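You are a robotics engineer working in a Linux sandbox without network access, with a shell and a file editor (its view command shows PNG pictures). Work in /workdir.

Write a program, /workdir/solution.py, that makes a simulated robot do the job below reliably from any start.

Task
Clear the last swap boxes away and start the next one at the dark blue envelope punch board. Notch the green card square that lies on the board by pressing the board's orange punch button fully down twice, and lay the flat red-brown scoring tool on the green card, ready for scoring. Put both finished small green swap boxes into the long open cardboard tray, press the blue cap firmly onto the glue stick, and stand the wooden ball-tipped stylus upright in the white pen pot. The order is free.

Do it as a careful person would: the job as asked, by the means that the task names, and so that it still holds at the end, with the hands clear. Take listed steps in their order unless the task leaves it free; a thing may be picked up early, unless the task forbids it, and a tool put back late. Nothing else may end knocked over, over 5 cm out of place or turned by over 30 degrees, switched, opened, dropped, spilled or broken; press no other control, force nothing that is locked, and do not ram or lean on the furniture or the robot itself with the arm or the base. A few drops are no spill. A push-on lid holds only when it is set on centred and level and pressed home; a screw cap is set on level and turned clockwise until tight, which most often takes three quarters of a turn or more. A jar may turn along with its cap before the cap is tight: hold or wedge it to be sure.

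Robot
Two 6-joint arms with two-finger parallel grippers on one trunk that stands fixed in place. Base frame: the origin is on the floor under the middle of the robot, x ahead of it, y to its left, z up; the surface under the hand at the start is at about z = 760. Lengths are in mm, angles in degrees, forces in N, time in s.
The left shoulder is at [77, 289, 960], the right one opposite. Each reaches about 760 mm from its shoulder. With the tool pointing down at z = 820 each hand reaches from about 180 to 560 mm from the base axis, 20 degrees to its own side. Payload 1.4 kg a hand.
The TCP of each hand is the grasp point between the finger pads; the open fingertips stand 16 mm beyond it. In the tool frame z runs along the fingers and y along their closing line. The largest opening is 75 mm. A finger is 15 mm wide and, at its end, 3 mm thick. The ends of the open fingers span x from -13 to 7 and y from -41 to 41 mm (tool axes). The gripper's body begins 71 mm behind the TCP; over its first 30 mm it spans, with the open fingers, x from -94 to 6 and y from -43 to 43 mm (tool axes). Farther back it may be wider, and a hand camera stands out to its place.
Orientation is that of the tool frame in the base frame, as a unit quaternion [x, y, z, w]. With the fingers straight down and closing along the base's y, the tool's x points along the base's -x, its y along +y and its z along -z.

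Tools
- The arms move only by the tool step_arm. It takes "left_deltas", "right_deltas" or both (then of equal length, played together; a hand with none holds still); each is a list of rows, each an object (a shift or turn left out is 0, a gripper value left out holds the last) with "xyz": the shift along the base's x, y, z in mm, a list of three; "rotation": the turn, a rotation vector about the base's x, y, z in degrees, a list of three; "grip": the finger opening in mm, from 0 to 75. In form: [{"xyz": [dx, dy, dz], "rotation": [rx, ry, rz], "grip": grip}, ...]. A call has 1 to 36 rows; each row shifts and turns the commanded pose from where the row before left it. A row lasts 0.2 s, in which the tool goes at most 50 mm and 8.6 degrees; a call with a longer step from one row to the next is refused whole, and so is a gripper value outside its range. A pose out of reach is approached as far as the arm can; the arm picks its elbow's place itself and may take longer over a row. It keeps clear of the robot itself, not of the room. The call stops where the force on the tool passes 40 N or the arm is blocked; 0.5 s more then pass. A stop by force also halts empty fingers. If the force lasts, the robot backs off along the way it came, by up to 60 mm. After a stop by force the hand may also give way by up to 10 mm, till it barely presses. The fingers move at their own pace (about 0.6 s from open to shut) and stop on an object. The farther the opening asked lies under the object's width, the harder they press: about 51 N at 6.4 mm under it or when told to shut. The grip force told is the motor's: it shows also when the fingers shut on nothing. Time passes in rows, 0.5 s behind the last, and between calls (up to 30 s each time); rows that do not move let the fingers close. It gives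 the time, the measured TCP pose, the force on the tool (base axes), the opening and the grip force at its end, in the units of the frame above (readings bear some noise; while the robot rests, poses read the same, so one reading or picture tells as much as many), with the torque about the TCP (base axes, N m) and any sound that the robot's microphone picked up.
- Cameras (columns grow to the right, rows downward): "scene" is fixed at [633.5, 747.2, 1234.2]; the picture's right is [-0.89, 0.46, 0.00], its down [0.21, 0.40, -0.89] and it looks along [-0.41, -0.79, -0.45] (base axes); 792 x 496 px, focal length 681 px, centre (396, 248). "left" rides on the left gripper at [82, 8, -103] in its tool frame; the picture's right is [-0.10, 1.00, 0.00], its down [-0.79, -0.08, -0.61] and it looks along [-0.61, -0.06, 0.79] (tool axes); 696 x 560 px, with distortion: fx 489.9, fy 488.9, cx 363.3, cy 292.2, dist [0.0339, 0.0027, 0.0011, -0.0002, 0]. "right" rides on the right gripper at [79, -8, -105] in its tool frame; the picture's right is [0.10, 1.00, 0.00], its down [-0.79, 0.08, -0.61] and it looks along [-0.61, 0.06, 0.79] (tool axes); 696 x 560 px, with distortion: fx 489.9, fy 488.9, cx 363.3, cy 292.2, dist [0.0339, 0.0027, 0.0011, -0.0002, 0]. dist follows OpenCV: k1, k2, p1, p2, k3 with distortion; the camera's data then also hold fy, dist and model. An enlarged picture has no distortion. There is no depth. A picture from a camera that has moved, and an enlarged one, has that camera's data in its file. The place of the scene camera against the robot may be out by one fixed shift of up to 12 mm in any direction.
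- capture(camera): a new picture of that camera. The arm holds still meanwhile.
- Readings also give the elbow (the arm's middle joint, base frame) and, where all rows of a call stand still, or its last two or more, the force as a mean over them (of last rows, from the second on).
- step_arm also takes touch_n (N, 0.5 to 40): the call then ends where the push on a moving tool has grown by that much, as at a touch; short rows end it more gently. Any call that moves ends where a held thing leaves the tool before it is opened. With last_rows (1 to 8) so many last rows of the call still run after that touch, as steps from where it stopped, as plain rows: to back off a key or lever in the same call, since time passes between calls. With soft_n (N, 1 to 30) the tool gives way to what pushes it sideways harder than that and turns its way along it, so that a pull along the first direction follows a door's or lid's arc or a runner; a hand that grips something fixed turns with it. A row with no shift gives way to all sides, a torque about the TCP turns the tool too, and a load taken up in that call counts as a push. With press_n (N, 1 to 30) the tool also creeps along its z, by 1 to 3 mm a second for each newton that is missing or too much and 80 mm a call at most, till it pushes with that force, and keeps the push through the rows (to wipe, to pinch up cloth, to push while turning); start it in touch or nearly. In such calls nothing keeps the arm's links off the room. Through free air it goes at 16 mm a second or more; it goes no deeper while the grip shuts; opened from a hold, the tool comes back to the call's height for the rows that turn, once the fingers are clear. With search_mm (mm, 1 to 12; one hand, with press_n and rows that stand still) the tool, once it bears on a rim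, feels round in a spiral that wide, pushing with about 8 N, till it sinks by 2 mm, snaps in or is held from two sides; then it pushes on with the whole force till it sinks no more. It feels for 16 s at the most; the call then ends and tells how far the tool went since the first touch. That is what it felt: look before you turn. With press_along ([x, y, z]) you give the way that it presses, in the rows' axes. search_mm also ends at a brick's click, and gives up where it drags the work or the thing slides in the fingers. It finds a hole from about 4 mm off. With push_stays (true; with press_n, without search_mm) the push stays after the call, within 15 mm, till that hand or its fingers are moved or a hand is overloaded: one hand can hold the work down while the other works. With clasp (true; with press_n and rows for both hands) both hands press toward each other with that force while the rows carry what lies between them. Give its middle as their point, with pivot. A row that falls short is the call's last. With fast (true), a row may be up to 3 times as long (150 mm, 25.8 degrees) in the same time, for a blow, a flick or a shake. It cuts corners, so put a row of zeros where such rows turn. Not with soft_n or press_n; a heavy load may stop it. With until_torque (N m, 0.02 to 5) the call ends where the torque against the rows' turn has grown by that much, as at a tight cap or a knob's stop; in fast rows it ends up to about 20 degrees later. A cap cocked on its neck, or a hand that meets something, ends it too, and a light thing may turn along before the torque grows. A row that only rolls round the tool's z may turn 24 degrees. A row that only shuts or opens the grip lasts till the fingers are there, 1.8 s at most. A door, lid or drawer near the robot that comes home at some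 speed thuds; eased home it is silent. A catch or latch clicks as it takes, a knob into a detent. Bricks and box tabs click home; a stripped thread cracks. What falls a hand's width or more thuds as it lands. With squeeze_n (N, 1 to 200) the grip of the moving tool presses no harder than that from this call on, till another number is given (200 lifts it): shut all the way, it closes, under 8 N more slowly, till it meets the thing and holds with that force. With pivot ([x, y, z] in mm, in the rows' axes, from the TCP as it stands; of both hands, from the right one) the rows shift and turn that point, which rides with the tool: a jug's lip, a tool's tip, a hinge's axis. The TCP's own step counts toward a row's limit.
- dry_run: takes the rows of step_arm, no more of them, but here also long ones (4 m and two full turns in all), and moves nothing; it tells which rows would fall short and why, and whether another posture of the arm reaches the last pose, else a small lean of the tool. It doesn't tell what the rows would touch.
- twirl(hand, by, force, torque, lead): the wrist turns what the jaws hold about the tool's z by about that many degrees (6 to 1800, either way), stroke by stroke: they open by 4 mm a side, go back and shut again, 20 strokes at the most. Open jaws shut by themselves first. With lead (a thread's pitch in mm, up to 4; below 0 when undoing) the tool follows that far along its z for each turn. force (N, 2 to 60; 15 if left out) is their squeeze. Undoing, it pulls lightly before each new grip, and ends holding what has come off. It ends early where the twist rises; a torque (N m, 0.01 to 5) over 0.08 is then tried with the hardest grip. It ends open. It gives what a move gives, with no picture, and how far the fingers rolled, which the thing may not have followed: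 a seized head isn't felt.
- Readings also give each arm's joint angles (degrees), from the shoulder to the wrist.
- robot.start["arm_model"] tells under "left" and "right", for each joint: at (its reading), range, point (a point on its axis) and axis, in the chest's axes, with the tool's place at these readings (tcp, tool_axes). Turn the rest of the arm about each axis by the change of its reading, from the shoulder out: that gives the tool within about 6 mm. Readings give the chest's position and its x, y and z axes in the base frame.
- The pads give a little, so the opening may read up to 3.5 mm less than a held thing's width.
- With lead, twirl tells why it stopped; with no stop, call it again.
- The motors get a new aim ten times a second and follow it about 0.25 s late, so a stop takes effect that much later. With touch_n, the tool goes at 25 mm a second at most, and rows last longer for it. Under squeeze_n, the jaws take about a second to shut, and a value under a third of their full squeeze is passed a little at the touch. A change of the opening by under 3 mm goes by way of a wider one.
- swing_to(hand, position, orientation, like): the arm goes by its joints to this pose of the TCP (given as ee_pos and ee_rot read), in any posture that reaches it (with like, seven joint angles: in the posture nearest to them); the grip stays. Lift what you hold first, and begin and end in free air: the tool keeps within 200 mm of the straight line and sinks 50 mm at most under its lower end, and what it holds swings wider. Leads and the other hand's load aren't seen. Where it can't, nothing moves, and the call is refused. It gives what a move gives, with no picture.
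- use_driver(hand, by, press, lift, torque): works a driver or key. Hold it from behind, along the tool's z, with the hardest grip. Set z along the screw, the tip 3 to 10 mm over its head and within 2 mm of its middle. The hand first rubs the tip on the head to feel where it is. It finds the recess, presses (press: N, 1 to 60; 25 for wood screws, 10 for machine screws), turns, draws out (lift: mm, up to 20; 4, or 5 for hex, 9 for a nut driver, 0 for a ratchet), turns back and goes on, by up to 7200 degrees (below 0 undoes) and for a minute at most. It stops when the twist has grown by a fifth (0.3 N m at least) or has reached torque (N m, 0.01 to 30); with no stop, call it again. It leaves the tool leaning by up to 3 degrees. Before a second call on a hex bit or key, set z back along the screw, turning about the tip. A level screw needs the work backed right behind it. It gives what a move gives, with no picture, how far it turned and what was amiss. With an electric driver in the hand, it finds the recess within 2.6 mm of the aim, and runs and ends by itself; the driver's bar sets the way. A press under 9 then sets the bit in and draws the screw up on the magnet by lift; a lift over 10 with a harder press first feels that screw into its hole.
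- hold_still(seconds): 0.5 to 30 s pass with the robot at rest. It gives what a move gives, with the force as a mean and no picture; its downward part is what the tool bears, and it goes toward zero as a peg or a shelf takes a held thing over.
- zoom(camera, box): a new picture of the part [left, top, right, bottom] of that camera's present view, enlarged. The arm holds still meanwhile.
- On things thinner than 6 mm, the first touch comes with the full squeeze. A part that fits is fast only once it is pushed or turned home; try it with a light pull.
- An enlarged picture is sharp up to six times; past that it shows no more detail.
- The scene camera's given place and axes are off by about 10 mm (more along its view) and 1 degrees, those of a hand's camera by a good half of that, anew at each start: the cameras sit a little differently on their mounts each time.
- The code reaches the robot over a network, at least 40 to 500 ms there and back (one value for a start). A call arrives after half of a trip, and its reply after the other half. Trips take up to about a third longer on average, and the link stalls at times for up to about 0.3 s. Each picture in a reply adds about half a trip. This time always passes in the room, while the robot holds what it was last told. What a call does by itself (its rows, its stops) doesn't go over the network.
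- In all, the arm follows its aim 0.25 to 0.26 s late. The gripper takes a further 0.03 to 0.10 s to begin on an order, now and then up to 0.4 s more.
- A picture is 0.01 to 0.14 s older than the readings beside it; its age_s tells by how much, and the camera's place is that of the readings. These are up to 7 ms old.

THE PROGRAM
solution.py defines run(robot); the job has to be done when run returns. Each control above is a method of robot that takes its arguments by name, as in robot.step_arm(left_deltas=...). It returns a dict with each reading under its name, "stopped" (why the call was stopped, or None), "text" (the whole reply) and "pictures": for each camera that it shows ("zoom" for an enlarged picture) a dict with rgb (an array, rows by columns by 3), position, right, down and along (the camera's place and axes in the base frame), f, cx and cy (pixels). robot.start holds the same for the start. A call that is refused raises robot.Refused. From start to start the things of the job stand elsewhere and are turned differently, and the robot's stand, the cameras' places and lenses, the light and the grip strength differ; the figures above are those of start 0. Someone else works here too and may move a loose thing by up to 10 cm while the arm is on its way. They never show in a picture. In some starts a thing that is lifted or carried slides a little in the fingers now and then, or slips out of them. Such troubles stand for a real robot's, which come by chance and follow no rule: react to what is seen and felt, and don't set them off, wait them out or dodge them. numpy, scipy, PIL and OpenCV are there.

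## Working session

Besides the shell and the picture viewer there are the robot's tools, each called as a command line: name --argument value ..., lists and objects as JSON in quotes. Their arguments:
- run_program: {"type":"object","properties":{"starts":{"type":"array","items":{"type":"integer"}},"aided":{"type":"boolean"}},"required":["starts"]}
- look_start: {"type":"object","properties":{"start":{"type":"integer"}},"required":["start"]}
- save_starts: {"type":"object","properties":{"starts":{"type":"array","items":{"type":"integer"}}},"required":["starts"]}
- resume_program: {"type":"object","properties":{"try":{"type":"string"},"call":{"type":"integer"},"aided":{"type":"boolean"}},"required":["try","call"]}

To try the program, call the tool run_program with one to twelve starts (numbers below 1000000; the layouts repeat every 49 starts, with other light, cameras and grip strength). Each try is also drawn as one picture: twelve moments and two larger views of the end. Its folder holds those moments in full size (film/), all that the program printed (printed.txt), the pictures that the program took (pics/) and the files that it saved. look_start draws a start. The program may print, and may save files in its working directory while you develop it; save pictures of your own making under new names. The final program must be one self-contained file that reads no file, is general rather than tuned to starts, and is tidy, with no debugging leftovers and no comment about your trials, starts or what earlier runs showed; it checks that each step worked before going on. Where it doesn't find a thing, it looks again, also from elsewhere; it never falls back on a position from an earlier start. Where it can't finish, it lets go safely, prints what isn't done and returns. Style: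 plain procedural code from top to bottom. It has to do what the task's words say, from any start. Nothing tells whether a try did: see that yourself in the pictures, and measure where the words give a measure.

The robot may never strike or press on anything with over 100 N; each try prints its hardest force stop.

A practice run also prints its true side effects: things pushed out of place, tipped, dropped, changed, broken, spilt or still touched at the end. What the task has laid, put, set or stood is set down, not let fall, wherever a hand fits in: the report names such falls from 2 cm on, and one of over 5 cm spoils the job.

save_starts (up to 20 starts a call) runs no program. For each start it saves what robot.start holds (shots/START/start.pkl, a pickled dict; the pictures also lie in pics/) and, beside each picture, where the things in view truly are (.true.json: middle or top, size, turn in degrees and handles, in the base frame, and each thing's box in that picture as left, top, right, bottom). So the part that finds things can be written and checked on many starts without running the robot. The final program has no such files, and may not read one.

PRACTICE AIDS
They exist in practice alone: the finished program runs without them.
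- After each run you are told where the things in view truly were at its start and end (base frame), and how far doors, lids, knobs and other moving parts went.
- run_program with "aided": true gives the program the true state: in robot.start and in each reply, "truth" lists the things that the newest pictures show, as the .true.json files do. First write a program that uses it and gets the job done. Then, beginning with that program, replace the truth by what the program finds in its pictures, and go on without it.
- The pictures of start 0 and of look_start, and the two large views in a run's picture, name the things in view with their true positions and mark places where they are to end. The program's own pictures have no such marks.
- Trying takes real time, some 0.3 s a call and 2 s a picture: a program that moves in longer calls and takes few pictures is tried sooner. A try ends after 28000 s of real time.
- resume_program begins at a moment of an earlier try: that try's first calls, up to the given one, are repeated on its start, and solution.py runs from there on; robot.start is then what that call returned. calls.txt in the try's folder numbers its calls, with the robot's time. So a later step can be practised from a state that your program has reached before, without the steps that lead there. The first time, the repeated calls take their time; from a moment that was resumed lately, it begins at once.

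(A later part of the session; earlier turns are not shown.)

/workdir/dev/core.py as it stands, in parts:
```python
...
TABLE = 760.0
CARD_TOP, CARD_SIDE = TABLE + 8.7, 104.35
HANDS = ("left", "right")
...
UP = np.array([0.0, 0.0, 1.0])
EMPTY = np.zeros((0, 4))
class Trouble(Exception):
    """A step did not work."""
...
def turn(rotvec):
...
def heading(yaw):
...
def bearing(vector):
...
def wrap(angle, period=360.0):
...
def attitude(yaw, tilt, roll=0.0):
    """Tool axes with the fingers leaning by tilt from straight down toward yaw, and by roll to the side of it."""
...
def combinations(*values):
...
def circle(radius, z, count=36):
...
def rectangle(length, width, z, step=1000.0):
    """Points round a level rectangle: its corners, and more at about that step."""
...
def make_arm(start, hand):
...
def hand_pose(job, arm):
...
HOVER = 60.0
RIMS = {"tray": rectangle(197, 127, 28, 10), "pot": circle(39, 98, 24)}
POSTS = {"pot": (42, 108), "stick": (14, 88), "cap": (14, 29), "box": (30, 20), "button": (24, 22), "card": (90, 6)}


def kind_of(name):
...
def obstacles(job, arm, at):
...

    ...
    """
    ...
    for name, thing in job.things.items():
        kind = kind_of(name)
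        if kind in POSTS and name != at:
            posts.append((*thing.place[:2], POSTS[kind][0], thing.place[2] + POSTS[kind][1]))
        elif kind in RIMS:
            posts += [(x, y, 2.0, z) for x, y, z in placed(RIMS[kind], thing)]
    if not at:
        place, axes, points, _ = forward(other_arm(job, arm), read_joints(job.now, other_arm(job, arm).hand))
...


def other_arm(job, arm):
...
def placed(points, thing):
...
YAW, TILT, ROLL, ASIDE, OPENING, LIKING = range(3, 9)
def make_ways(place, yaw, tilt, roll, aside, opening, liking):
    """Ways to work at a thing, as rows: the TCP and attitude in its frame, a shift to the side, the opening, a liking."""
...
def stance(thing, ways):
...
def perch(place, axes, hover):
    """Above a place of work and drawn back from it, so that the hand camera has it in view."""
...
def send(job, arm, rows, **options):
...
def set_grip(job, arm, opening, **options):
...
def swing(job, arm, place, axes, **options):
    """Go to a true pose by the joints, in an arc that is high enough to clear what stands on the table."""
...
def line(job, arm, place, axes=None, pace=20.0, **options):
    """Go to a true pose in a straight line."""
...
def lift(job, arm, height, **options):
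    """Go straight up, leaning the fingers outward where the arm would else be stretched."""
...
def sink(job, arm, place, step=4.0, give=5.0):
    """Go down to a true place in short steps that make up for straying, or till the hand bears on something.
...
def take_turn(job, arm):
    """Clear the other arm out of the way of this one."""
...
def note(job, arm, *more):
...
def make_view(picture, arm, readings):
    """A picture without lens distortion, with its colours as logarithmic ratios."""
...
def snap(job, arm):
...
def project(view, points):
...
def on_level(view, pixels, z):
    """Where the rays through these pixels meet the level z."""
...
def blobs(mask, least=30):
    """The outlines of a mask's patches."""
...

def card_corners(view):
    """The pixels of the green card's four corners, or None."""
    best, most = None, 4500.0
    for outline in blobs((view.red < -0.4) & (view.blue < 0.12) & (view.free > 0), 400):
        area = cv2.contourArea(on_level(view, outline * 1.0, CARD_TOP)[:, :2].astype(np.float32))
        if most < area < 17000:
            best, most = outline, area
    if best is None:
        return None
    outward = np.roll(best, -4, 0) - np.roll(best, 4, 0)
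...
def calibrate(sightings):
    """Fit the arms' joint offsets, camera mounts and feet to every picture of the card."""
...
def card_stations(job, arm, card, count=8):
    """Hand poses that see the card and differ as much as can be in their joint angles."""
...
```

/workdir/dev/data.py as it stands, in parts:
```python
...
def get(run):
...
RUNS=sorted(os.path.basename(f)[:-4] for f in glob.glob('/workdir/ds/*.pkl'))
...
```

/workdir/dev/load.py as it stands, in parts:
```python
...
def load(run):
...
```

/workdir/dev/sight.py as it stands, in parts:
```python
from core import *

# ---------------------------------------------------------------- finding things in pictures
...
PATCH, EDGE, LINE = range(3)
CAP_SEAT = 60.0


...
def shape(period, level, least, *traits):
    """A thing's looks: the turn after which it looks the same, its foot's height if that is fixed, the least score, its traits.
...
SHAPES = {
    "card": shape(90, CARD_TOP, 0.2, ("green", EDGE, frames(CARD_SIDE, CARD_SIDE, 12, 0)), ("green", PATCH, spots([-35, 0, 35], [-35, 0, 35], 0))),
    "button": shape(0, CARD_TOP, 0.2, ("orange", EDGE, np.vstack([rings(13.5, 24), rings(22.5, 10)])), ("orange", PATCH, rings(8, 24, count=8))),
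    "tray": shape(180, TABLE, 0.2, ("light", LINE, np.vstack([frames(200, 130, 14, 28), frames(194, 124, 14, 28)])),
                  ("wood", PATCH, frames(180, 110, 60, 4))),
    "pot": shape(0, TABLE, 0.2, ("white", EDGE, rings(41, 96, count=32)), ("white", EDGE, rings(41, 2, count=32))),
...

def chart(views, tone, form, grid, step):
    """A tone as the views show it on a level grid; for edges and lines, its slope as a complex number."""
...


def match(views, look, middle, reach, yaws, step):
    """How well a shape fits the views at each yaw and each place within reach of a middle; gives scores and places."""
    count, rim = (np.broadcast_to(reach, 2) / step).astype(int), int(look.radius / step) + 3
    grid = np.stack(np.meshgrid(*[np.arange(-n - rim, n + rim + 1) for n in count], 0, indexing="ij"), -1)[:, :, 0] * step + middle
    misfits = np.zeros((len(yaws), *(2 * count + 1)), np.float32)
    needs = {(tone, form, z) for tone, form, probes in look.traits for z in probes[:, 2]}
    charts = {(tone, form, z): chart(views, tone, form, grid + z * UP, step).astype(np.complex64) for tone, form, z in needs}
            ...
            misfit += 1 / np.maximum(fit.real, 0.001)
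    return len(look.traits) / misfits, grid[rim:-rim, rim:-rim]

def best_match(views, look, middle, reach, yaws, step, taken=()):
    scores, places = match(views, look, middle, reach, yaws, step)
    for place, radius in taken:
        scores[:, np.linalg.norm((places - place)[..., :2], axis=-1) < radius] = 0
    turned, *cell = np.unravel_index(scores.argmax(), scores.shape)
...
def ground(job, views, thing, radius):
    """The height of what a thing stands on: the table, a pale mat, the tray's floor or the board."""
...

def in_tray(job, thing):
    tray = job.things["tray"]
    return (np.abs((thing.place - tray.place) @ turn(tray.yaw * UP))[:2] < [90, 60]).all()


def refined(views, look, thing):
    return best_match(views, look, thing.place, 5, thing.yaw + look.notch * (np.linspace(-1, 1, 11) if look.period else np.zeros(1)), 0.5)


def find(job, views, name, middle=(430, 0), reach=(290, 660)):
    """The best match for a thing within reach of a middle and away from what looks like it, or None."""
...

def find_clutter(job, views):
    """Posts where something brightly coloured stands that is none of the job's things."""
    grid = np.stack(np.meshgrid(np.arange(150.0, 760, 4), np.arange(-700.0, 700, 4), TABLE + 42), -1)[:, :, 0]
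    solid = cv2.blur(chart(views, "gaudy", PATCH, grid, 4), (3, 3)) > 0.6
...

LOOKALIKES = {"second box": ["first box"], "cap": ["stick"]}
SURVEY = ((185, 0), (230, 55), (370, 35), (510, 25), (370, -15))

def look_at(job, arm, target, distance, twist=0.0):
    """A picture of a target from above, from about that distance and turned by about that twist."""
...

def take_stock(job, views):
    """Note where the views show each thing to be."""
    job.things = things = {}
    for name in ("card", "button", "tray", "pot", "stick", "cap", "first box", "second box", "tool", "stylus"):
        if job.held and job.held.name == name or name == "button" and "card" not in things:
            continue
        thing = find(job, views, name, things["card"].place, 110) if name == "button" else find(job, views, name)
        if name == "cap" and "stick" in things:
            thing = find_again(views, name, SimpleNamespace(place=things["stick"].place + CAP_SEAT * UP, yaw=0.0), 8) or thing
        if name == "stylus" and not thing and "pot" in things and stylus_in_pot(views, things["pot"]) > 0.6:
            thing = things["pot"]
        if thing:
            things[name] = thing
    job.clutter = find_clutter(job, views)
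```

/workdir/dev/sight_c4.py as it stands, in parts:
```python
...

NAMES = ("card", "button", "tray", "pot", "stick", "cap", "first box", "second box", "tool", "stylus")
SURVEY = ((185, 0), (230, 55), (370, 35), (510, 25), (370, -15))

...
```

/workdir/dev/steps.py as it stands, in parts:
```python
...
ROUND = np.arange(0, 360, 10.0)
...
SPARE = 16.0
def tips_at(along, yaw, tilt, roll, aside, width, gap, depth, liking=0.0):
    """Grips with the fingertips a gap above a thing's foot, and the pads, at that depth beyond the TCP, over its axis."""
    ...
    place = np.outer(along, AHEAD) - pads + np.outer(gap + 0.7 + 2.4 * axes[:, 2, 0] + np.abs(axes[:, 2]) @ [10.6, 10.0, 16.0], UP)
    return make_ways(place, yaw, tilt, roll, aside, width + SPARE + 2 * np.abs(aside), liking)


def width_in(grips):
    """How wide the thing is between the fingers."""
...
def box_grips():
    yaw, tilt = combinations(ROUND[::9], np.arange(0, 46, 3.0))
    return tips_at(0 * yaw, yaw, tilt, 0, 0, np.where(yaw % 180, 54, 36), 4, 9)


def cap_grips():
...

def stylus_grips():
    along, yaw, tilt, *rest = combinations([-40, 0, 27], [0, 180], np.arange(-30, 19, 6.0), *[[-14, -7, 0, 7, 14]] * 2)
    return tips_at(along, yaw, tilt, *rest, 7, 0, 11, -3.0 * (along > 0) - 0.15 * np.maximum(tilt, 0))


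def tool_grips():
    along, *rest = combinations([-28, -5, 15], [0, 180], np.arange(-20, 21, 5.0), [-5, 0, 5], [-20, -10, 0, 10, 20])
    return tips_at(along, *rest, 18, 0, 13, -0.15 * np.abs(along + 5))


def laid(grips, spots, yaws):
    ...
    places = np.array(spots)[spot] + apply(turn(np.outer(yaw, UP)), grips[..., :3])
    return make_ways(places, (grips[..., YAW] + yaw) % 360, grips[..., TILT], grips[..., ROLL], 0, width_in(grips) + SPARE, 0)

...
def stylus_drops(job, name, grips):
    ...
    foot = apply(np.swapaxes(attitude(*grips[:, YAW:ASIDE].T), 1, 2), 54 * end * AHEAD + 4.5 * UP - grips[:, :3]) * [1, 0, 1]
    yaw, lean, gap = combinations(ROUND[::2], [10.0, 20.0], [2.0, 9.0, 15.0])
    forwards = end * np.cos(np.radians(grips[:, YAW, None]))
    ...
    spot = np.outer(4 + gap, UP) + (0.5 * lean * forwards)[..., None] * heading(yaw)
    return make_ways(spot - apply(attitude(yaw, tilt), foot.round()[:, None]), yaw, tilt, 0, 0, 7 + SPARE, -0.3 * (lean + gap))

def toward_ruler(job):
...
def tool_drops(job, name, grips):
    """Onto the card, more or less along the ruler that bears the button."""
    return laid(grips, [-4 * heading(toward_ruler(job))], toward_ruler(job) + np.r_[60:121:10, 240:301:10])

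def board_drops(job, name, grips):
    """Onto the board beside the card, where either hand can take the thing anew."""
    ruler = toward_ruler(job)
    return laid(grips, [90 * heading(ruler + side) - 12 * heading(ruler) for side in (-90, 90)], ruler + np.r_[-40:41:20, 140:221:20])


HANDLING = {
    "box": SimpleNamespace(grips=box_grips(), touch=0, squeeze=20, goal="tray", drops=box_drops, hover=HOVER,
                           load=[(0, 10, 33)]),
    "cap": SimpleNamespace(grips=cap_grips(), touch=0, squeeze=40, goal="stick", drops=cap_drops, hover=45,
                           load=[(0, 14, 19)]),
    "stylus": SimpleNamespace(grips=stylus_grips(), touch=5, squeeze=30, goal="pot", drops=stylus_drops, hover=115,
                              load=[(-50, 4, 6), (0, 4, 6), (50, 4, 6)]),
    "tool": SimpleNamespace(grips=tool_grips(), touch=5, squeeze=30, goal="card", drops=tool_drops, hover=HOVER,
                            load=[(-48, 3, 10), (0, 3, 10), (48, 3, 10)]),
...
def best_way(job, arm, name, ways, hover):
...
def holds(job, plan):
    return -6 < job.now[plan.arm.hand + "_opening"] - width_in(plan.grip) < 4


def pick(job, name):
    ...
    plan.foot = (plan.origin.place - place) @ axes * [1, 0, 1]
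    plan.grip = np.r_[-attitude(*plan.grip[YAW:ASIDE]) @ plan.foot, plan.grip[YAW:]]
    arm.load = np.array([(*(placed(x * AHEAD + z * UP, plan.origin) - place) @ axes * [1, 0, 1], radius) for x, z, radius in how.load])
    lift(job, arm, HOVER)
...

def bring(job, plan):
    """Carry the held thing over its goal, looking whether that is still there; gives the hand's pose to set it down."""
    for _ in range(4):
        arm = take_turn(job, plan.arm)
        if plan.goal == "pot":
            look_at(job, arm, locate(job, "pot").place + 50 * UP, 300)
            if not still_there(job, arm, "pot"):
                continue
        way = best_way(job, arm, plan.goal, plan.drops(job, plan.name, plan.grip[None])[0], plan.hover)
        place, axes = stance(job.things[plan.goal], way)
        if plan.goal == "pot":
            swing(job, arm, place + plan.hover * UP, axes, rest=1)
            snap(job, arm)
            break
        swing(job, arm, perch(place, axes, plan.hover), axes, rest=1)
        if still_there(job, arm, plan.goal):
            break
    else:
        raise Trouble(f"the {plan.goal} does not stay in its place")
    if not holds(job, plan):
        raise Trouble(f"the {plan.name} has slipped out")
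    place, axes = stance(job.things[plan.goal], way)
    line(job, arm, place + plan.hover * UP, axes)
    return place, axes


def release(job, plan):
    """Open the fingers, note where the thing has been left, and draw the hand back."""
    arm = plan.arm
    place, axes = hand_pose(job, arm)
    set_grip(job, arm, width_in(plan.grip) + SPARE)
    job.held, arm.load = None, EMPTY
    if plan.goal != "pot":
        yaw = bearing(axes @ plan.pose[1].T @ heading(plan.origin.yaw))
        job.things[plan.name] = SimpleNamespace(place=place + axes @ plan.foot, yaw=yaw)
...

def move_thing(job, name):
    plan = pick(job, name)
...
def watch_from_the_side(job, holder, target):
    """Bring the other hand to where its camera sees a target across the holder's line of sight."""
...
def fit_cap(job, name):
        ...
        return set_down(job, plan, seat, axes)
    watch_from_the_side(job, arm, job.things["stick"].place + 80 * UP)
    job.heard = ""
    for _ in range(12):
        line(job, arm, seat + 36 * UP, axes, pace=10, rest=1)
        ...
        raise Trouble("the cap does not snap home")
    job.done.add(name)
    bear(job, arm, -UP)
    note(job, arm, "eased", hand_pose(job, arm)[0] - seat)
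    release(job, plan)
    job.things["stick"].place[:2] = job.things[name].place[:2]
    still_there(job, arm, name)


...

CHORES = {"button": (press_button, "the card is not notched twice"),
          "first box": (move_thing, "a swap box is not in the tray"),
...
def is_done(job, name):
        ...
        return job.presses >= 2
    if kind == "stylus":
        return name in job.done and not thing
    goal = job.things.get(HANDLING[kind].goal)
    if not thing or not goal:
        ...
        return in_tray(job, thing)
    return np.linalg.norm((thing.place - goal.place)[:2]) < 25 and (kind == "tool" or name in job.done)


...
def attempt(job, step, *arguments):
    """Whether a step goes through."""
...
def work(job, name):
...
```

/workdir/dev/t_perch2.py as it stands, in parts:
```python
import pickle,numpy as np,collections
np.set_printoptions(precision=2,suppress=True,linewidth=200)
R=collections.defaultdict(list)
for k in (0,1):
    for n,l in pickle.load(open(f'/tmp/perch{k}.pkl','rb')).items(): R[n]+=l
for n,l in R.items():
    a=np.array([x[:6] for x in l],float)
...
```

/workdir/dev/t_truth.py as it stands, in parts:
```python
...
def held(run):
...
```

```bash
cd /workdir && grep -h "moved\|not seen" runs/02[69]*/out.txt runs/030*/out.txt | awk '{print $1,$2,$3}' | sed 's/\[.*//' | sort | uniq -c; grep "moved" runs/02[69]*/out.txt runs/030*/out.txt | python -c "
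import sys,re,numpy as np
for l in sys.stdin:
    m=re.findall(r'\[([^\]]*)\]',l); a,b=[np.array(x.split(),float) for x in m[:2]]
    if np.linalg.norm((a-b)[:2])>9: print(l.split('/')[1],l.split('moved')[1].split('[')[0],a,b)
"; cat > /tmp/v.py <<'EOF'
import sys; sys.path.insert(0,'/workdir/dev')
from data import *
ims=[]
for run,i in (('030_start27',31),('030_start33',31),('030_start14',31),('030_start27',37),('030_start9',37),('030_start4',37),('030_start4',40),('030_start4',41),('030_start4',42)):
    v=get(run)[i]; im=v.rgb.copy(); im[v.free==0]//=2; ims.append(cv2.resize(im,None,fx=.6,fy=.6))
cv2.imwrite('/tmp/m.png',np.vstack([np.hstack(ims[k:k+3]) for k in (0,3,6)])[...,::-1])
EOF
python /tmp/v.py
```

```text
      7 moved cap 
      8 moved first box
      1 moved pot 
      7 moved second box
      2 moved stick 
      5 moved stylus 
     11 moved tool 
      1 moved tray 
      1 not seen first
      1 not seen second
      2 not seen stick
     15 not seen stylus
      2 not seen tool
026_start1  stick  [548.6  13.  764. ] [600.1  46.9 764. ]
026_start3  second box  [549.1 216.  764. ] [576.1 120.  764. ]
026_start3  cap  [599.4  47.2 825.5] [608.1  54.  825. ]
026_start3  stick  [551.2  16.2 764. ] [609.1  53.  764. ]
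029_start27  stylus  [ 420.5 -323.1  760. ] [ 448.5 -323.1  760. ]
029_start27  stylus  [ 448.5 -323.1  760. ] [ 505.5 -351.1  760. ]
030_start21  tool  [ 244.4 -168.6  760. ] [ 268.4 -236.6  760. ]
030_start34  first box  [546.6 125.  764. ] [591.6  78.  764. ]
030_start34  tool  [ 210.6 -185.   760. ] [ 229.6 -190.   760. ]
```

View /tmp/m.png

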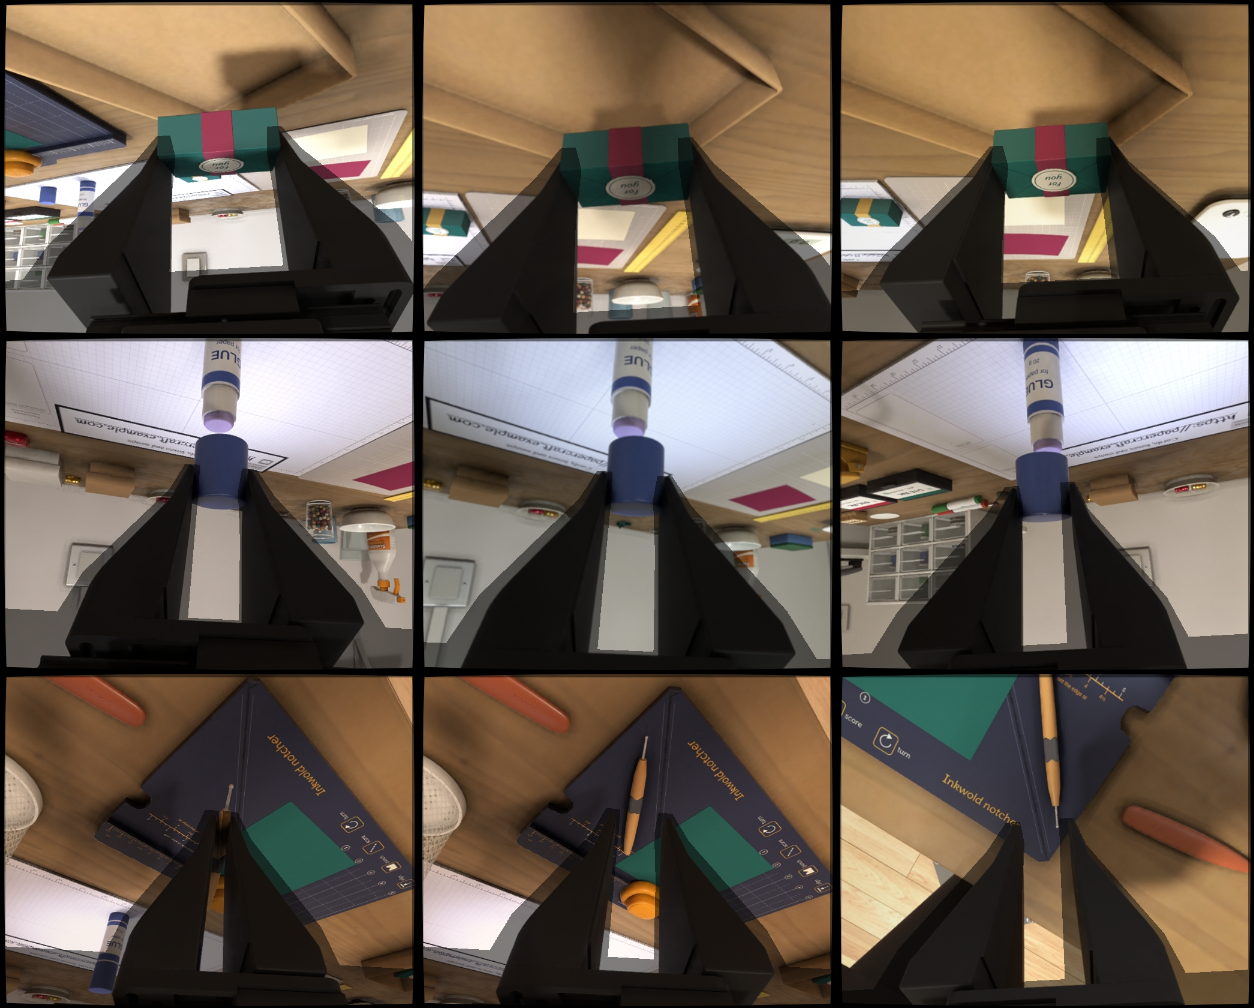

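```bash
cd /workdir && cp dev/sight.py dev/sight_c5.py && cp dev/steps.py dev/steps_c5.py && cp dev/core.py dev/core_c5.py && python - <<'EOF'
import re
s=open('dev/sight.py').read()
for k,v in {"card":0.38,"button":0.38,"tray":0.45,"pot":0.22,"stick":0.33,"cap":0.45,"box":0.4,"tool":0.6,"stylus":0.57}.items():
    s,n=re.subn(r'("%s": shape\(\d+, \w+, )0\.2'%k,lambda m:m.group(1)+str(v),s); assert n==1
a=s.index('def find(job'); b=s.index('def find_clutter')
s=s[:a]+'''def on_the_stick(job, views):
    """The cap, if it shows on top of the stick."""
    cap = best_match(views, SHAPES["cap"], job.things["stick"].place + CAP_SEAT * UP, 6, [0.0], 1.0)
    return cap if cap.score > 0.3 else None


def in_the_pot(job, views):
    """The pot, if the stylus's wood shows against its white floor."""
    pot = job.things["pot"]
    floor = pot.place + level_grid(22, 1.0) + 4 * UP
    steep = [view for view in views if np.linalg.norm((view.place - pot.place)[:2]) < view.place[2] - TABLE]
    return pot if any(cv2.blur(chart([view], "wood", PATCH, floor, 1), (5, 5)).max() > 0.3 for view in steep) else None


LOOKALIKES = {"first box": "second box", "second box": "first box", "cap": "stick"}


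def find(job, views, name, middle=(430, 0), reach=(290, 660)):
    """The best match for a thing within reach of a middle and away from what looks like it, or None."""
    look, known = SHAPES[kind_of(name)], job.things
    if name == "cap" and "stick" in known and (cap := on_the_stick(job, views)):
        return cap
    if name == "button" and "card" in known:
        middle, reach = known["card"].place, 110
    taken = [known[LOOKALIKES[name]].place] if LOOKALIKES.get(name) in known else []
    yaws = np.arange(0, look.period or 1, look.notch)
    thing = best_match(views, look, np.r_[middle[:2], look.level or TABLE + 3], reach, yaws, 2.0, taken)
    if thing.score > 0.7 * look.least:
        thing.place[2] = look.level or ground(job, views, thing, look.radius)
        thing = best_match(views, look, thing.place, 5, thing.yaw + look.notch * np.linspace(-1, 1, 11 if look.period else 1), 0.5)
    if thing.score > look.least:
        return SimpleNamespace(place=thing.place, yaw=thing.yaw if look.period else 0.0, score=thing.score)
    return in_the_pot(job, views) if name == "stylus" and "pot" in known else None


'''+s[b:]
s=s.replace('''def refined(views, look, thing):
    return best_match(views, look, thing.place, 5, thing.yaw + look.notch * (np.linspace(-1, 1, 11) if look.period else np.zeros(1)), 0.5)


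''','')
s=s.replace('''    for place, radius in taken:
        scores[:, np.linalg.norm((places - place)[..., :2], axis=-1) < radius] = 0''','''    for place in taken:
        scores[:, np.linalg.norm((places - place)[..., :2], axis=-1) < 25] = 0''')
s=s.replace('''def chart(views''','''def level_grid(reach, step):
    """Points at that step, out to a reach in x and y."""
    counts = (np.broadcast_to(reach, 2) / step).round()
    return step * np.stack(np.meshgrid(*[np.arange(-n, n + 1) for n in counts], 0, indexing="ij"), -1)[:, :, 0]


def chart(views''')
s=s.replace('''    count, rim = (np.broadcast_to(reach, 2) / step).astype(int), int(look.radius / step) + 3
    grid = np.stack(np.meshgrid(*[np.arange(-n - rim, n + rim + 1) for n in count], 0, indexing="ij"), -1)[:, :, 0] * step + middle
    misfits = np.zeros((len(yaws), *(2 * count + 1)), np.float32)
''','''    rim = int(look.radius / step) + 3
    grid = middle + level_grid(np.add(reach, rim * step), step)
    places = grid[rim:-rim, rim:-rim]
    misfits = np.zeros((len(yaws), *places.shape[:2]), np.float32)
''').replace("return len(look.traits) / misfits, grid[rim:-rim, rim:-rim]","return len(look.traits) / misfits, places")
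s=s.replace("grid = np.stack(np.meshgrid(np.arange(150.0, 760, 4), np.arange(-700.0, 700, 4), TABLE + 42), -1)[:, :, 0]","grid = level_grid((304, 700), 4.0) + [454, 0, TABLE + 42]")
s=s.replace('LOOKALIKES = {"second box": ["first box"], "cap": ["stick"]}\n','NAMES = ("card", "button", "tray", "pot", "stick", "cap", "first box", "second box", "tool", "stylus")\n')
a=s.index('def take_stock')
s=s[:a]+'''def take_stock(job, views):
    """Note where the views show each thing to be."""
    job.things = {}
    for name in NAMES:
        thing = None if job.held and job.held.name == name else find(job, views, name)
        if thing:
            job.things[name] = thing
    job.clutter = find_clutter(job, views)


def look_round(job, twist=0.0):
    """Pictures from each hand in turn of the table on its side."""
    for arm in sorted(job.arms.values(), key=lambda arm: arm is not job.busy):
        take_turn(job, arm)
        for radius, inward in SURVEY:
            target = arm.points[0] * [1, 1, 0] + radius * heading(-np.sign(arm.points[0][1]) * inward) + TABLE * UP
            yield look_at(job, arm, target, 390, twist)


def survey(job, twist=0.0):
    take_stock(job, list(look_round(job, twist)))
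    note(job, job.busy, "survey", *["\\n      %s %s %.0f %.2f" % (n, t.place, t.yaw, t.score) for n, t in job.things.items()], len(job.clutter))


def locate(job, name):
    """Make sure that a thing's place is known."""
    for twist in (0.0, 40.0, -40.0):
        if name not in job.things:
            survey(job, twist)
    if name not in job.things:
        raise Trouble(f"the {name} cannot be found")
    return job.things[name]


def sighted(job, view, name):
    """Whether a view shows a thing near its last place; if so, the new place is noted."""
    old = job.things[name]
    thing = find(job, [view], name, old.place, 130)
    note(job, view.arm, "sighted", name, *((thing.place, thing.place - old.place, "%.0f %.2f" % (thing.yaw - old.yaw, thing.score)) if thing else ["NO"]))
    if thing:
        thing.yaw = old.yaw + wrap(thing.yaw - old.yaw, SHAPES[kind_of(name)].period or 360)
        job.things[name] = thing
    return bool(thing)


def look_for(job, arm, name):
    """Look at a thing from above, and round the table if it does not show."""
    old = locate(job, name)
    middle = old.place + POSTS.get(kind_of(name), (0, 0))[1] / 2 * UP
    if not any(sighted(job, look_at(job, take_turn(job, arm), middle, 340, twist), name) for twist in (0.0, 50.0, -50.0)):
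        del job.things[name]
    return locate(job, name)


def still_there(job, arm, name):
    """Whether a thing is about where it was; if so, the hand ends as it stood."""
    old, pose = job.things[name], hand_pose(job, arm)
    opening, shown = job.now[arm.hand + "_opening"], sighted(job, snap(job, arm), name)
    new = job.things[name] if shown else look_for(job, arm, name)
    stayed = np.linalg.norm(new.place - old.place) < 12 and abs(wrap(new.yaw - old.yaw)) < 10
    if stayed and not shown:
        swing(job, take_turn(job, arm), *pose, grip=opening, rest=1)
    return stayed
'''
open('dev/sight.py','w').write(s)
EOF
cat > dev/t_stock.py <<'EOF'
import sys; sys.path.insert(0,'/workdir/dev')
from data import *
from sight import *
import sight,time
for run in RUNS[int(sys.argv[1])::int(sys.argv[2])]:
    A=get(run)
    for k,V in enumerate((A[18:28],A[-10:])):
        job=SimpleNamespace(held=None); t0=time.time(); out=[]
        take_stock(job,V)
        if k==0: job.arms={v.arm.hand:v.arm for v in V}; pickle.dump(job,open(f'/workdir/ds/job_{run}.pk','wb'))
        for n,f in job.things.items():
            T=[t for v in V for m,t in v.things if m==kind_of(n)]
            t=min(T,key=lambda x:np.linalg.norm(x.place-f.place)) if T else None
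            e=np.linalg.norm((f.place-t.place)[:2]) if t else 999; dz=f.place[2]-t.place[2] if t else 0; dy=wrap(f.yaw-t.yaw,SHAPES[kind_of(n)].period or 1e-9) if t else 0
            if f is job.things.get('pot') and n!='pot': out.append('INPOT'); continue
            out.append('%s %.2f'%(n[:3],f.score)+(' e%.0f'%e)*int(e>5)+(' dz%.0f'%dz)*int(abs(dz)>1)+(' dy%.0f'%dy)*int(abs(dy)>3))
        print(run[2:].replace('_start','_'),*out,'MISSING '*(len(job.things)<10),len(job.clutter),'%.0fs'%(time.time()-t0),sep='|')
EOF
(python dev/t_stock.py 0 2 > /tmp/a.txt & python dev/t_stock.py 1 2 > /tmp/b.txt; wait); cat /tmp/a.txt /tmp/b.txt
```

```text
6_1|car 0.82|but 0.50|tra 0.70|pot 0.41|sti 0.45|cap 0.59|fir 0.57|sec 0.54|too 0.88|sty 0.67 e6||110|29s
6_1|car 0.77|but 0.50|tra 0.72|pot 0.40|sti 0.50|fir 0.69|sec 0.64|too 0.87|INPOT|MISSING |114|30s
9_27|car 0.81|but 0.53|tra 0.74 e6|pot 0.44|sti 0.51|cap 0.66|fir 0.57|sec 0.50|too 0.88|sty 0.81||92|27s
9_27|car 0.78|but 0.52|tra 0.74 e7|pot 0.39|sti 0.56|cap 0.60|fir 0.63|sec 0.60|too 0.82|INPOT||81|25s
9_31|car 0.83|but 0.53|tra 0.75|pot 0.45|sti 0.46|cap 0.63|fir 0.56|sec 0.59|too 0.75 e6|sty 0.84||130|32s
9_31|car 0.46|but 0.56|tra 0.64|sti 0.46|cap 0.73 e5|fir 0.64|sec 0.45|MISSING |32|31s
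9_38|car 0.83|but 0.51|tra 0.75|pot 0.45|sti 0.46|cap 0.64|fir 0.58|sec 0.55|too 0.77|sty 0.86||128|29s
9_38|car 0.76|but 0.51|tra 0.77|pot 0.46|sti 0.56|cap 0.72|fir 0.62|sec 0.54|too 0.84|INPOT||125|26s
0_14|car 0.82|but 0.52|tra 0.71|pot 0.44|sti 0.49|cap 0.61|fir 0.59|sec 0.54|too 0.88|sty 0.83||126|29s
0_14|car 0.78|but 0.50|tra 0.74|pot 0.42|sti 0.55|cap 0.67|fir 0.71|sec 0.64|too 0.84|INPOT||126|28s
0_27|car 0.81|but 0.53|tra 0.75 e5|pot 0.42|sti 0.50|cap 0.66|fir 0.58|sec 0.50|too 0.87|sty 0.80||88|30s
0_27|car 0.64|but 0.52|tra 0.76 e6|pot 0.42|sti 0.58|cap 0.62|fir 0.61|sec 0.61|too 0.84|INPOT||81|29s
0_34|car 0.82|but 0.49|tra 0.77|pot 0.53|sti 0.51|cap 0.64|fir 0.59|sec 0.57|too 0.85|sty 0.78||134|30s
0_34|car 0.76|but 0.50|tra 0.78|pot 0.49|sti 0.57|cap 0.63|fir 0.67|sec 0.46|too 0.84|INPOT||130|27s
0_9|car 0.82|but 0.51|tra 0.76|pot 0.42|sti 0.46|cap 0.63|fir 0.57|sec 0.55|too 0.82|sty 0.78||133|26s
0_9|car 0.75|but 0.50|tra 0.73|pot 0.43|sti 0.57|cap 0.67|fir 0.64|sec 0.60|too 0.83|INPOT||133|25s
6_3|car 0.82|but 0.48|tra 0.69|pot 0.50|sti 0.49|cap 0.62|fir 0.58|sec 0.55|too 0.77|sty 0.65||121|30s
6_3|car 0.79|but 0.49|tra 0.73|pot 0.48|sti 0.64|cap 0.67|fir 0.70|sec 0.69|too 0.88|INPOT||118|28s
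9_28|car 0.79|but 0.51|tra 0.73|pot 0.53|sti 0.41|cap 0.52|fir 0.57|sec 0.49|too 0.76|sty 0.69||114|28s
9_28|car 0.75|but 0.53|tra 0.74|pot 0.54|sti 0.53|cap 0.66|fir 0.72|sec 0.67|too 0.86|INPOT||108|25s
9_33|car 0.81|but 0.52|tra 0.72|pot 0.53|sti 0.46|cap 0.64|fir 0.58|sec 0.56|too 0.88|sty 0.75 e5||123|32s
9_33|car 0.65|but 0.50|tra 0.76|pot 0.52|sti 0.51|cap 0.61|fir 0.55|sec 0.55 dy-4|too 0.88|sty 0.75 e5||129|29s
9_6|car 0.80|but 0.55|tra 0.81|pot 0.35|sti 0.39|cap 0.53|fir 0.57|sec 0.53|too 0.81|sty 0.74 e6||106|29s
9_6|car 0.73|but 0.55|tra 0.83|pot 0.34|sti 0.45|cap 0.62|fir 0.52|sec 0.52|too 0.84|INPOT||111|27s
0_21|car 0.82|but 0.52|tra 0.75|pot 0.40|sti 0.42|cap 0.61|fir 0.56|sec 0.56|too 0.83|sty 0.82||110|29s
0_21|car 0.75|but 0.51|tra 0.75|pot 0.40|sti 0.53|cap 0.66|fir 0.64|sec 0.68|too 0.82|INPOT||114|28s
0_33|car 0.82|but 0.51|tra 0.73|pot 0.52|sti 0.45|cap 0.63|fir 0.58|sec 0.55|too 0.87|sty 0.75 e5||125|30s
0_33|car 0.73|but 0.51|tra 0.75|pot 0.52|sti 0.55|cap 0.66|fir 0.53|sec 0.56|too 0.82|INPOT||125|29s
0_4|car 0.80|but 0.49|tra 0.70|pot 0.29|sti 0.51|cap 0.61|fir 0.57|sec 0.58|too 0.83|sty 0.75||98|31s
0_4|car 0.77|but 0.50|tra 0.70|pot 0.29|sti 0.56|cap 0.69|fir 0.64|sec 0.63|too 0.87|INPOT||96|27s
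```

```bash
cd /workdir && cat > dev/t_single.py <<'EOF'
import sys; sys.path.insert(0,'/workdir/dev')
from data import *
from sight import *
import time,collections
rng=np.random.default_rng(0)
R=collections.defaultdict(list)
for run in RUNS[int(sys.argv[1])::int(sys.argv[2])]:
    A=get(run); job=pickle.load(open(f'/workdir/ds/job_{run}.pk','rb'))
    for i,v in list(enumerate(A))[2:28]:
        for n,t in v.things:
            if n not in ('tray','pot','stick','stylus','cap','tool'): continue
            px=project(v,t.place+POSTS.get(n,(0,0))[1]/2*UP)
            if np.abs(px-[363,150]).max()>(90 if n in('tray','pot') else 70) or np.linalg.norm(t.place-v.place)>430: continue
            least=SHAPES[n].least; SHAPES[n].least=0.01
            f=find(job,[v],n,t.place+np.r_[rng.normal(size=2)*20,0],130)
            g=find(job,[v],n,t.place+[0,(290 if n=='tray' else 220)*rng.choice([-1,1]),0],130); SHAPES[n].least=least
            if f is None: R[n].append((0,0,0,0,0,0,run,i)); continue
            R[n].append((f.score,f.score,*(f.place-t.place)[:2],wrap(f.yaw-t.yaw,SHAPES[n].period or 1e-9),g.score if g and g is not job.things['pot'] else 0,run,i))
pickle.dump(dict(R),open(f'/tmp/perch{sys.argv[1]}.pkl','wb'))
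EOF
(python dev/t_single.py 0 2 & python dev/t_single.py 1 2; wait); python dev/t_perch2.py
```

```text
cap 11 score pct [0.56 0.61 0.66 0.68] err rms [0.97 1.73 0.  ] max [1.77 2.43 0.  ] false [0.13 0.17 0.17]
    worst [(0.56, '9_start28', 26, 2.3), (0.61, '6_start3', 26, 1.8), (0.61, '6_start1', 26, 1.9), (0.63, '0_start14', 26, 1.9), (0.65, '0_start21', 26, 2.4)]
tray 7 score pct [0.48 0.57 0.67 0.73] err rms [6.06 2.45 0.34] max [13.51  5.63  0.73] false [0.34 0.38 0.4 ]
    worst [(0.48, '6_start3', 22, 13.6), (0.63, '0_start33', 18, 8.7), (0.63, '9_start33', 18, 1.3), (0.67, '0_start34', 18, 5.1), (0.67, '0_start21', 18, 2.5)]
stylus 2 score pct [0.84 0.85 0.87 0.9 ] err rms [1.61 2.09 0.15] max [2.23 2.65 0.15] false [0.22 0.34 0.37]
    worst [(0.84, '0_start14', 27, 3.5), (0.9, '9_start38', 23, 1.4)]
tool 3 score pct [0.82 0.82 0.82 0.85] err rms [0.85 1.28 0.38] max [1.31 2.18 0.65] false [0.17 0.18 0.18]
    worst [(0.82, '9_start38', 24, 0.6), (0.82, '0_start4', 25, 2.5), (0.85, '6_start3', 24, 0.5)]
pot 2 score pct [0.33 0.33 0.34 0.36] err rms [0.6  1.68 0.  ] max [0.82 1.71 0.  ] false [0.05 0.05 0.05]
    worst [(0.33, '0_start4', 26, 1.9), (0.36, '9_start6', 26, 1.7)]
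```

```bash
cd /workdir && python - <<'EOF'
s=open('dev/core.py').read()
def rep(a,b,n=1):
    global s
    assert s.count(a)==n,(a,s.count(a)); s=s.replace(a,b)
rep('''RIMS = {"tray": rectangle(197, 127, 28, 10), "pot": circle(39, 98, 24)}
POSTS = {"pot": (42, 108), "stick": (14, 88), "cap": (14, 29), "box": (30, 20), "button": (24, 22), "card": (90, 6)}
''','''RIMS = {"tray": (rectangle(197, 127, 28, 10), 2), "pot": (circle(39, 98, 24), 2)}
BULKS = {"tray": RIMS["tray"], "pot": ([108 * UP], 42), "stick": ([88 * UP], 14), "cap": ([29 * UP], 14),
         "box": (rectangle(36, 18, 20), 12), "button": ([22 * UP], 24), "card": ([6 * UP], 90),
         "tool": (np.linspace((-48, 0, 6), (48, 0, 6), 7), 9), "stylus": (np.linspace((-50, 0, 9), (50, 0, 9), 9), 5)}
''')
rep('''        kind = kind_of(name)
        if kind in POSTS and name != at:
            posts.append((*thing.place[:2], POSTS[kind][0], thing.place[2] + POSTS[kind][1]))
        elif kind in RIMS:
            posts += [(x, y, 2.0, z) for x, y, z in placed(RIMS[kind], thing)]
''','''        tops, radius = RIMS.get(name, ([], 0)) if name == at else BULKS[kind_of(name)]
        posts += [(x, y, radius, z) for x, y, z in placed(np.reshape(tops, (-1, 3)), thing)]
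''')
rep('''def card_corners(view):
    """The pixels of the green card's four corners, or None."""
    best, most = None, 4500.0
    for outline in blobs((view.red < -0.4) & (view.blue < 0.12) & (view.free > 0), 400):
        area = cv2.contourArea(on_level(view, outline * 1.0, CARD_TOP)[:, :2].astype(np.float32))
        if most < area < 17000:
            best, most = outline, area
    if best is None:
''','''def card_outline(view):
    """The outline of the largest green patch that might be the card, or None."""
    best, most = None, 4500.0
    for outline in blobs((view.red < -0.4) & (view.blue < 0.12) & (view.free > 0), 400):
        flat = on_level(view, outline * 1.0, CARD_TOP)
        area = cv2.contourArea(flat[:, :2].astype(np.float32))
        if most < area < 17000 and np.linalg.norm(flat.mean(0)[:2]) < 700:
            best, most = outline, area
    return best


def card_corners(view):
    """The pixels of the green card's four corners, or None."""
    best = card_outline(view)
    if best is None:
''')
open('dev/core.py','w').write(s)

s=open('dev/sight.py').read()
rep('''    middle = old.place + POSTS.get(kind_of(name), (0, 0))[1] / 2 * UP
''','''    middle = old.place + BULKS[kind_of(name)][0][0] * UP / 2
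''')
open('dev/sight.py','w').write(s)

s=open('dev/steps.py').read()
rep("CAP_SEAT = 60.0\n","")
rep('''def in_tray(job, thing):
    tray = job.things["tray"]
    return (np.abs((thing.place - tray.place) @ turn(tray.yaw * UP))[:2] < [90, 60]).all()


''','')
rep('''    return make_ways(place, yaw, tilt, roll, aside, width + SPARE + 2 * np.abs(aside), liking)
''','''    ways = make_ways(place, yaw, tilt, roll, aside, width + SPARE + 2 * np.abs(aside), liking)
    return ways[ways[:, OPENING] <= 75]
''')
rep('''    yaw, tilt = combinations(ROUND[::9], np.arange(0, 46, 3.0))
    return tips_at(0 * yaw, yaw, tilt, 0, 0, np.where(yaw % 180, 54, 36), 4, 9)
''','''    """Across either side, also askew, since the box turns square to the fingers as they shut."""
    side, skew, tilt, roll, aside = combinations(ROUND[::9], [-30, -15, 0, 15, 30], np.arange(0, 46, 5.0), [-10, 0, 10], [-6, 0, 6])
    width = (np.where(side % 180, 54, 36) + 18 * np.abs(heading(skew)[:, 1])) / heading(skew)[:, 0]
    gap = 4 + (width / 2 - 6) * np.abs(heading(roll)[:, 1])
    return tips_at(0 * side, side + skew, tilt, roll, aside, width, gap, 9, -0.25 * np.abs(skew))
''')
rep('''def stylus_grips():
    along, yaw, tilt, *rest = combinations([-40, 0, 27], [0, 180], np.arange(-30, 19, 6.0), *[[-14, -7, 0, 7, 14]] * 2)
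    return tips_at(along, yaw, tilt, *rest, 7, 0, 11, -3.0 * (along > 0) - 0.15 * np.maximum(tilt, 0))


def tool_grips():
    along, *rest = combinations([-28, -5, 15], [0, 180], np.arange(-20, 21, 5.0), [-5, 0, 5], [-20, -10, 0, 10, 20])
    return tips_at(along, *rest, 18, 0, 13, -0.15 * np.abs(along + 5))
''','''def low_enough(grips):
    """Leave out grips on a thin thing whose higher fingertip would pass over it."""
    rise = (grips[:, OPENING] - SPARE) * np.abs(heading(grips[:, ROLL])[:, 1])
    return grips[(grips[:, ASIDE] * grips[:, ROLL] >= 0) | (rise <= 3)]


def stylus_grips():
    along, yaw, tilt, *rest = combinations([-45, 0, 27], [0, 180], np.arange(-30, 19, 6.0), *[[-14, -7, 0, 7, 14]] * 2)
    return low_enough(tips_at(along, yaw, tilt, *rest, 7, 0, 11, -3.0 * (along > 0) - 0.15 * np.maximum(tilt, 0)))


def tool_grips():
    along, *rest = combinations([-28, -5, 15], [0, 180], np.arange(-20, 21, 5.0), [-5, 0, 5], [-20, -10, 0, 10, 20])
    return low_enough(tips_at(along, *rest, 18, 0, 13, -0.15 * np.abs(along + 5)))
''')
rep("grips[..., TILT], grips[..., ROLL], 0, width_in(grips) + SPARE, 0)","grips[..., TILT], 0, 0, width_in(grips) + SPARE, 0)")
rep("[10.0, 20.0], [2.0, 9.0, 15.0])","[10.0, 20.0], [-2.0, 5.0, 12.0])")
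rep("-0.3 * (lean + gap))","-0.3 * lean - 1.2 * (gap + 2))")
rep("[-4 * heading(toward_ruler(job))]","[2.5 * UP - 4 * heading(toward_ruler(job))]")
rep("[90 * heading(ruler + side) - 12 * heading(ruler) for side in (-90, 90)], ruler + np.r_[-40:41:20, 140:221:20])",
    "spots, ruler + np.r_[-40:41:20, 140:221:20])")
rep('''    ruler = toward_ruler(job)
''','''    ruler = toward_ruler(job)
    spots = [2.5 * UP + 90 * heading(ruler + side) - 12 * heading(ruler) for side in (-90, 90)]
''')
rep("box_grips(), touch=0,","box_grips(), thinnest=30, touch=0,")
rep("cap_grips(), touch=0,","cap_grips(), thinnest=19, touch=0,")
rep("stylus_grips(), touch=5,","stylus_grips(), thinnest=1.5, touch=5,")
rep("tool_grips(), touch=5,","tool_grips(), thinnest=10, touch=5,")
rep('''    return -6 < job.now[plan.arm.hand + "_opening"] - width_in(plan.grip) < 4
''','''    return HANDLING[kind_of(plan.name)].thinnest < job.now[plan.arm.hand + "_opening"] < width_in(plan.grip) + 4
''')
rep('''    plan.grip = np.r_[-attitude(*plan.grip[YAW:ASIDE]) @ plan.foot, plan.grip[YAW:]]
''','''    yaw, tilt = plan.grip[YAW:ROLL]
    plan.grip = make_ways(-attitude(yaw, tilt) @ plan.foot, yaw, tilt, 0, 0, width_in(plan.grip) + SPARE, 0)
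''')
a=s.index('def bring('); b=s.index('def move_thing(')
s=s[:a]+'''def bring(job, plan):
    """Look whether the goal is still there and carry the held thing over it; gives the hand's pose to set it down."""
    goal = look_for(job, plan.arm, plan.goal)
    place, axes = stance(goal, best_way(job, plan.arm, plan.goal, plan.drops(job, plan.name, plan.grip[None])[0], plan.hover))
    swing(job, take_turn(job, plan.arm), place + plan.hover * UP, axes, rest=1)
    snap(job, plan.arm)
    if not holds(job, plan):
        raise Trouble(f"the {plan.name} has slipped out")
    return place, axes


def release(job, plan):
    """Open the fingers, note where the thing has been left, and draw the hand back."""
    arm = plan.arm
    place, axes = hand_pose(job, arm)
    set_grip(job, arm, min(75, job.now[arm.hand + "_opening"] + 12))
    job.held, arm.load = None, EMPTY
    yaw = bearing(axes @ plan.pose[1].T @ heading(plan.origin.yaw))
    job.things[plan.name] = job.things["pot"] if plan.goal == "pot" else SimpleNamespace(place=place + axes @ plan.foot, yaw=yaw)
    lift(job, arm, 45, pace=12)
    line(job, arm, perch(place, axes, HOVER), rest=1)


def set_down(job, plan, place, axes):
    line(job, plan.arm, place + 14 * UP, axes, rest=1)
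    left = sink(job, plan.arm, place)
    note(job, plan.arm, "down", left)
    if left > 14:
        raise Trouble(f"the {plan.name} met something on its way down")
    release(job, plan)
    look_for(job, plan.arm, plan.name)


'''+s[b:]
rep('''    watch_from_the_side(job, arm, job.things["stick"].place + 80 * UP)
''','''    watch_from_the_side(job, arm, job.things["stick"].place + 80 * UP)
    snap(job, other_arm(job, arm))
''')
rep('''    job.things["stick"].place[:2] = job.things[name].place[:2]
    still_there(job, arm, name)
''','''    job.things["stick"].place[:2] = job.things[name].place[:2]
    look_for(job, arm, name)
''')
rep('''    if kind == "stylus":
        return name in job.done and not thing
''','')
rep('''    return np.linalg.norm((thing.place - goal.place)[:2]) < 25 and (kind == "tool" or name in job.done)
''','''    return np.linalg.norm((thing.place - goal.place)[:2]) < 20 and (kind != "cap" or job.capped)
''')
rep("    job.done.add(name)\n","    job.capped = True\n")
s+='''

def rough_card(job):
    """About where the card lies, from the fixed camera or else from the hands."""
    for view in chain([make_view(job.robot.start["pictures"]["scene"], None, job.now)], look_round(job)):
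        outline = card_outline(view)
        if outline is not None:
            return on_level(view, outline * 1.0, CARD_TOP).mean(0)
    raise Trouble("the card cannot be found")


def calibrate_arms(job):
    """Have each hand look at the card from many sides, and find from that how far the arms' readings are out."""
    card, sightings = rough_card(job), []
    for arm in job.arms.values():
        take_turn(job, arm)
        seen = []
        for pose in card_stations(job, arm, card):
            if attempt(job, swing, arm, *pose):
                send(job, arm, [{}])
                view = snap(job, arm)
                seen += [(view, corners) for corners in [card_corners(view)] if corners is not None]
        if len(seen) < 3:
            raise Trouble("the hand cameras do not see the card")
        sightings.append(seen)
    card, misfit = calibrate(sightings)
    note(job, arm, "calibrated", card, misfit, [len(seen) for seen in sightings], [(a.offsets, a.mount, a.foot) for a in job.arms.values()])


def run(robot):
    arms = {hand: make_arm(robot.start, hand) for hand in HANDS}
    job = SimpleNamespace(robot=robot, now=robot.start, arms=arms, busy=arms["left"], held=None, things={}, clutter=UNEXPLORED,
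                          presses=0, capped=False, heard="")
    job.out = open("out.txt", "w", buffering=1)
    if any(attempt(job, calibrate_arms) for _ in range(3)):
        attempt(job, survey)
        for _ in range(3):
            for name in CHORES:
                work(job, name)
            if attempt(job, survey) and all(is_done(job, name) for name in CHORES):
                break
    attempt(job, park, job.busy)
    for name, (_, lack) in CHORES.items():
        if not is_done(job, name):
            print("Not done:", lack)
    return job
'''
s=s.replace("from core import *\n","from itertools import chain\nfrom core import *\n")
s=s.replace('''CHORES = {''','''UNEXPLORED = [(400, 0, 1000, TABLE + 100)]
CHORES = {''')
open('dev/steps.py','w').write(s)
EOF
cat > dev/t_card0.py <<'EOF'
import sys,pickle; sys.path.insert(0,'/workdir/dev')
from steps import *
from truth import things
np.set_printoptions(precision=0,suppress=True,linewidth=200)
for s in range(39):
    st=pickle.load(open(f'/workdir/shots/{s}/start.pkl','rb')); v=make_view(st['pictures']['scene'],None,st); o=card_outline(v)
    c=[t for t in things(s) if t['name']=='card square' and t['centre'][2]>766][0]['centre']
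    if o is None: print(s,'NONE',end=' | '); continue
    f=on_level(v,o*1.,CARD_TOP); print(s,(f.mean(0)-c)[:2],int(cv2.contourArea(f[:,:2].astype(np.float32))),len(o),end=' | ')
EOF
python dev/t_card0.py
```

```text
0 [-15. -59.] 10728 197 | 1 [-23.  12.] 5553 161 | 2 [-34. -78.] 10930 192 | 3 [-8. 11.] 8565 167 | 4 [ -2. -10.] 9406 170 | 5 [19.  6.] 9022 167 | 6 [-6. 10.] 9550 181 | 7 [ 6. 23.] 8948 158 | 8 [-26.  12.] 9165 194 | 9 [ -2. -28.] 9993 189 | 10 [ -2. -11.] 9546 215 | 11 [-14. -32.] 10492 180 | 12 [ 6. -3.] 8284 187 | 13 [-41.  41.] 9520 221 | 14 [ 4. 52.] 11349 203 | 15 [16.  0.] 9510 155 | 16 [-41.  48.] 7208 151 | 17 [ 14. -11.] 9621 217 | 18 NONE | 19 [-3.  9.] 8412 181 | 20 [ -9. -32.] 9575 164 | 21 [-12. -44.] 9843 189 | 22 [-15.  -2.] 8470 185 | 23 [-4. 32.] 9773 146 | 24 [-15.  47.] 6309 142 | 25 [-23.  -5.] 9311 194 | 26 [-1. -9.] 9032 186 | 27 [-14.   1.] 9016 132 | 28 [-44.  75.] 9712 173 | 29 [-45.  -4.] 8755 190 | 30 [-7. 24.] 8988 197 | 31 [11.  8.] 9851 196 | 32 [  3. -22.] 11303 193 | 33 [20. 25.] 9446 193 | 34 [-9.  5.] 9244 206 | 35 [-3.  2.] 9274 210 | 36 [-26.  -3.] 9313 192 | 37 [-36.  33.] 6176 129 | 38 [ 16. -29.] 10328 168 | 
```

```bash
cd /workdir && head -qn1 runs/02[69]*/out.txt runs/030*/out.txt | cut -c1-70; python - <<'EOF'
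import pickle,cv2,numpy as np
ims=[pickle.load(open(f'/workdir/shots/{s}/start.pkl','rb'))['pictures'] for s in (18,1)]
cv2.imwrite('/tmp/m.png',np.vstack([np.hstack([cv2.resize(p[c]['rgb'],(560,400)) for c in ('scene','left','right')]) for p in ims])[...,::-1])
EOF
```

```text
[334.1  49.9   0.  104.4] 0.8845988832590707 [7, 7] [(array([-0. ,  0.
[335.1  51.   -0.1 103.9] 0.6306435745314386 [5, 7] [(array([ 0. , -0.
[387.5  -1.1   0.1 104.6] 0.9798983755336481 [8, 7] [(array([ 0. ,  0.
[336.3  50.1   0.1 104. ] 3.1824056255636766 [6, 8] [(array([-0. ,  0.
[282.9  51.   -0.3 104.3] 0.6874874429967085 [5, 7] [(array([-0. ,  0.
[336.9  49.7   0.2 104.8] 1.0448551057537128 [8, 7] [(array([-0. , -0.
[280.8  48.4   0.  104.4] 0.5725372978822403 [5, 7] [(array([ 0. ,  0.
[385.9  49.8  -0.  104.4] 0.6910972203729343 [7, 7] [(array([-0. ,  0.
[333.    5.3  -0.1 104.5] 0.6553346048458126 [6, 7] [(array([ 0. ,  0.
[334.4  52.4   0.1 104.6] 1.048746835325767 [7, 7] [(array([-0. ,  0.3
[387.6  -0.8   0.1 104.7] 0.9252686306703295 [8, 7] [(array([ 0. ,  0.
[336.8  49.7   0.2 104.8] 0.876529630722653 [8, 7] [(array([-0. , -0. 
[332.6  50.   -0.  104.3] 2.746353191503079 [5, 8] [(array([-0. ,  0.3
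[384.8 101.6   0.1 104.6] 1.0660016695828338 [7, 7] [(array([-0. ,  0.
[334.9  51.4   0.1 104.7] 2.634252749039075 [8, 8] [(array([-0. ,  0.5
```

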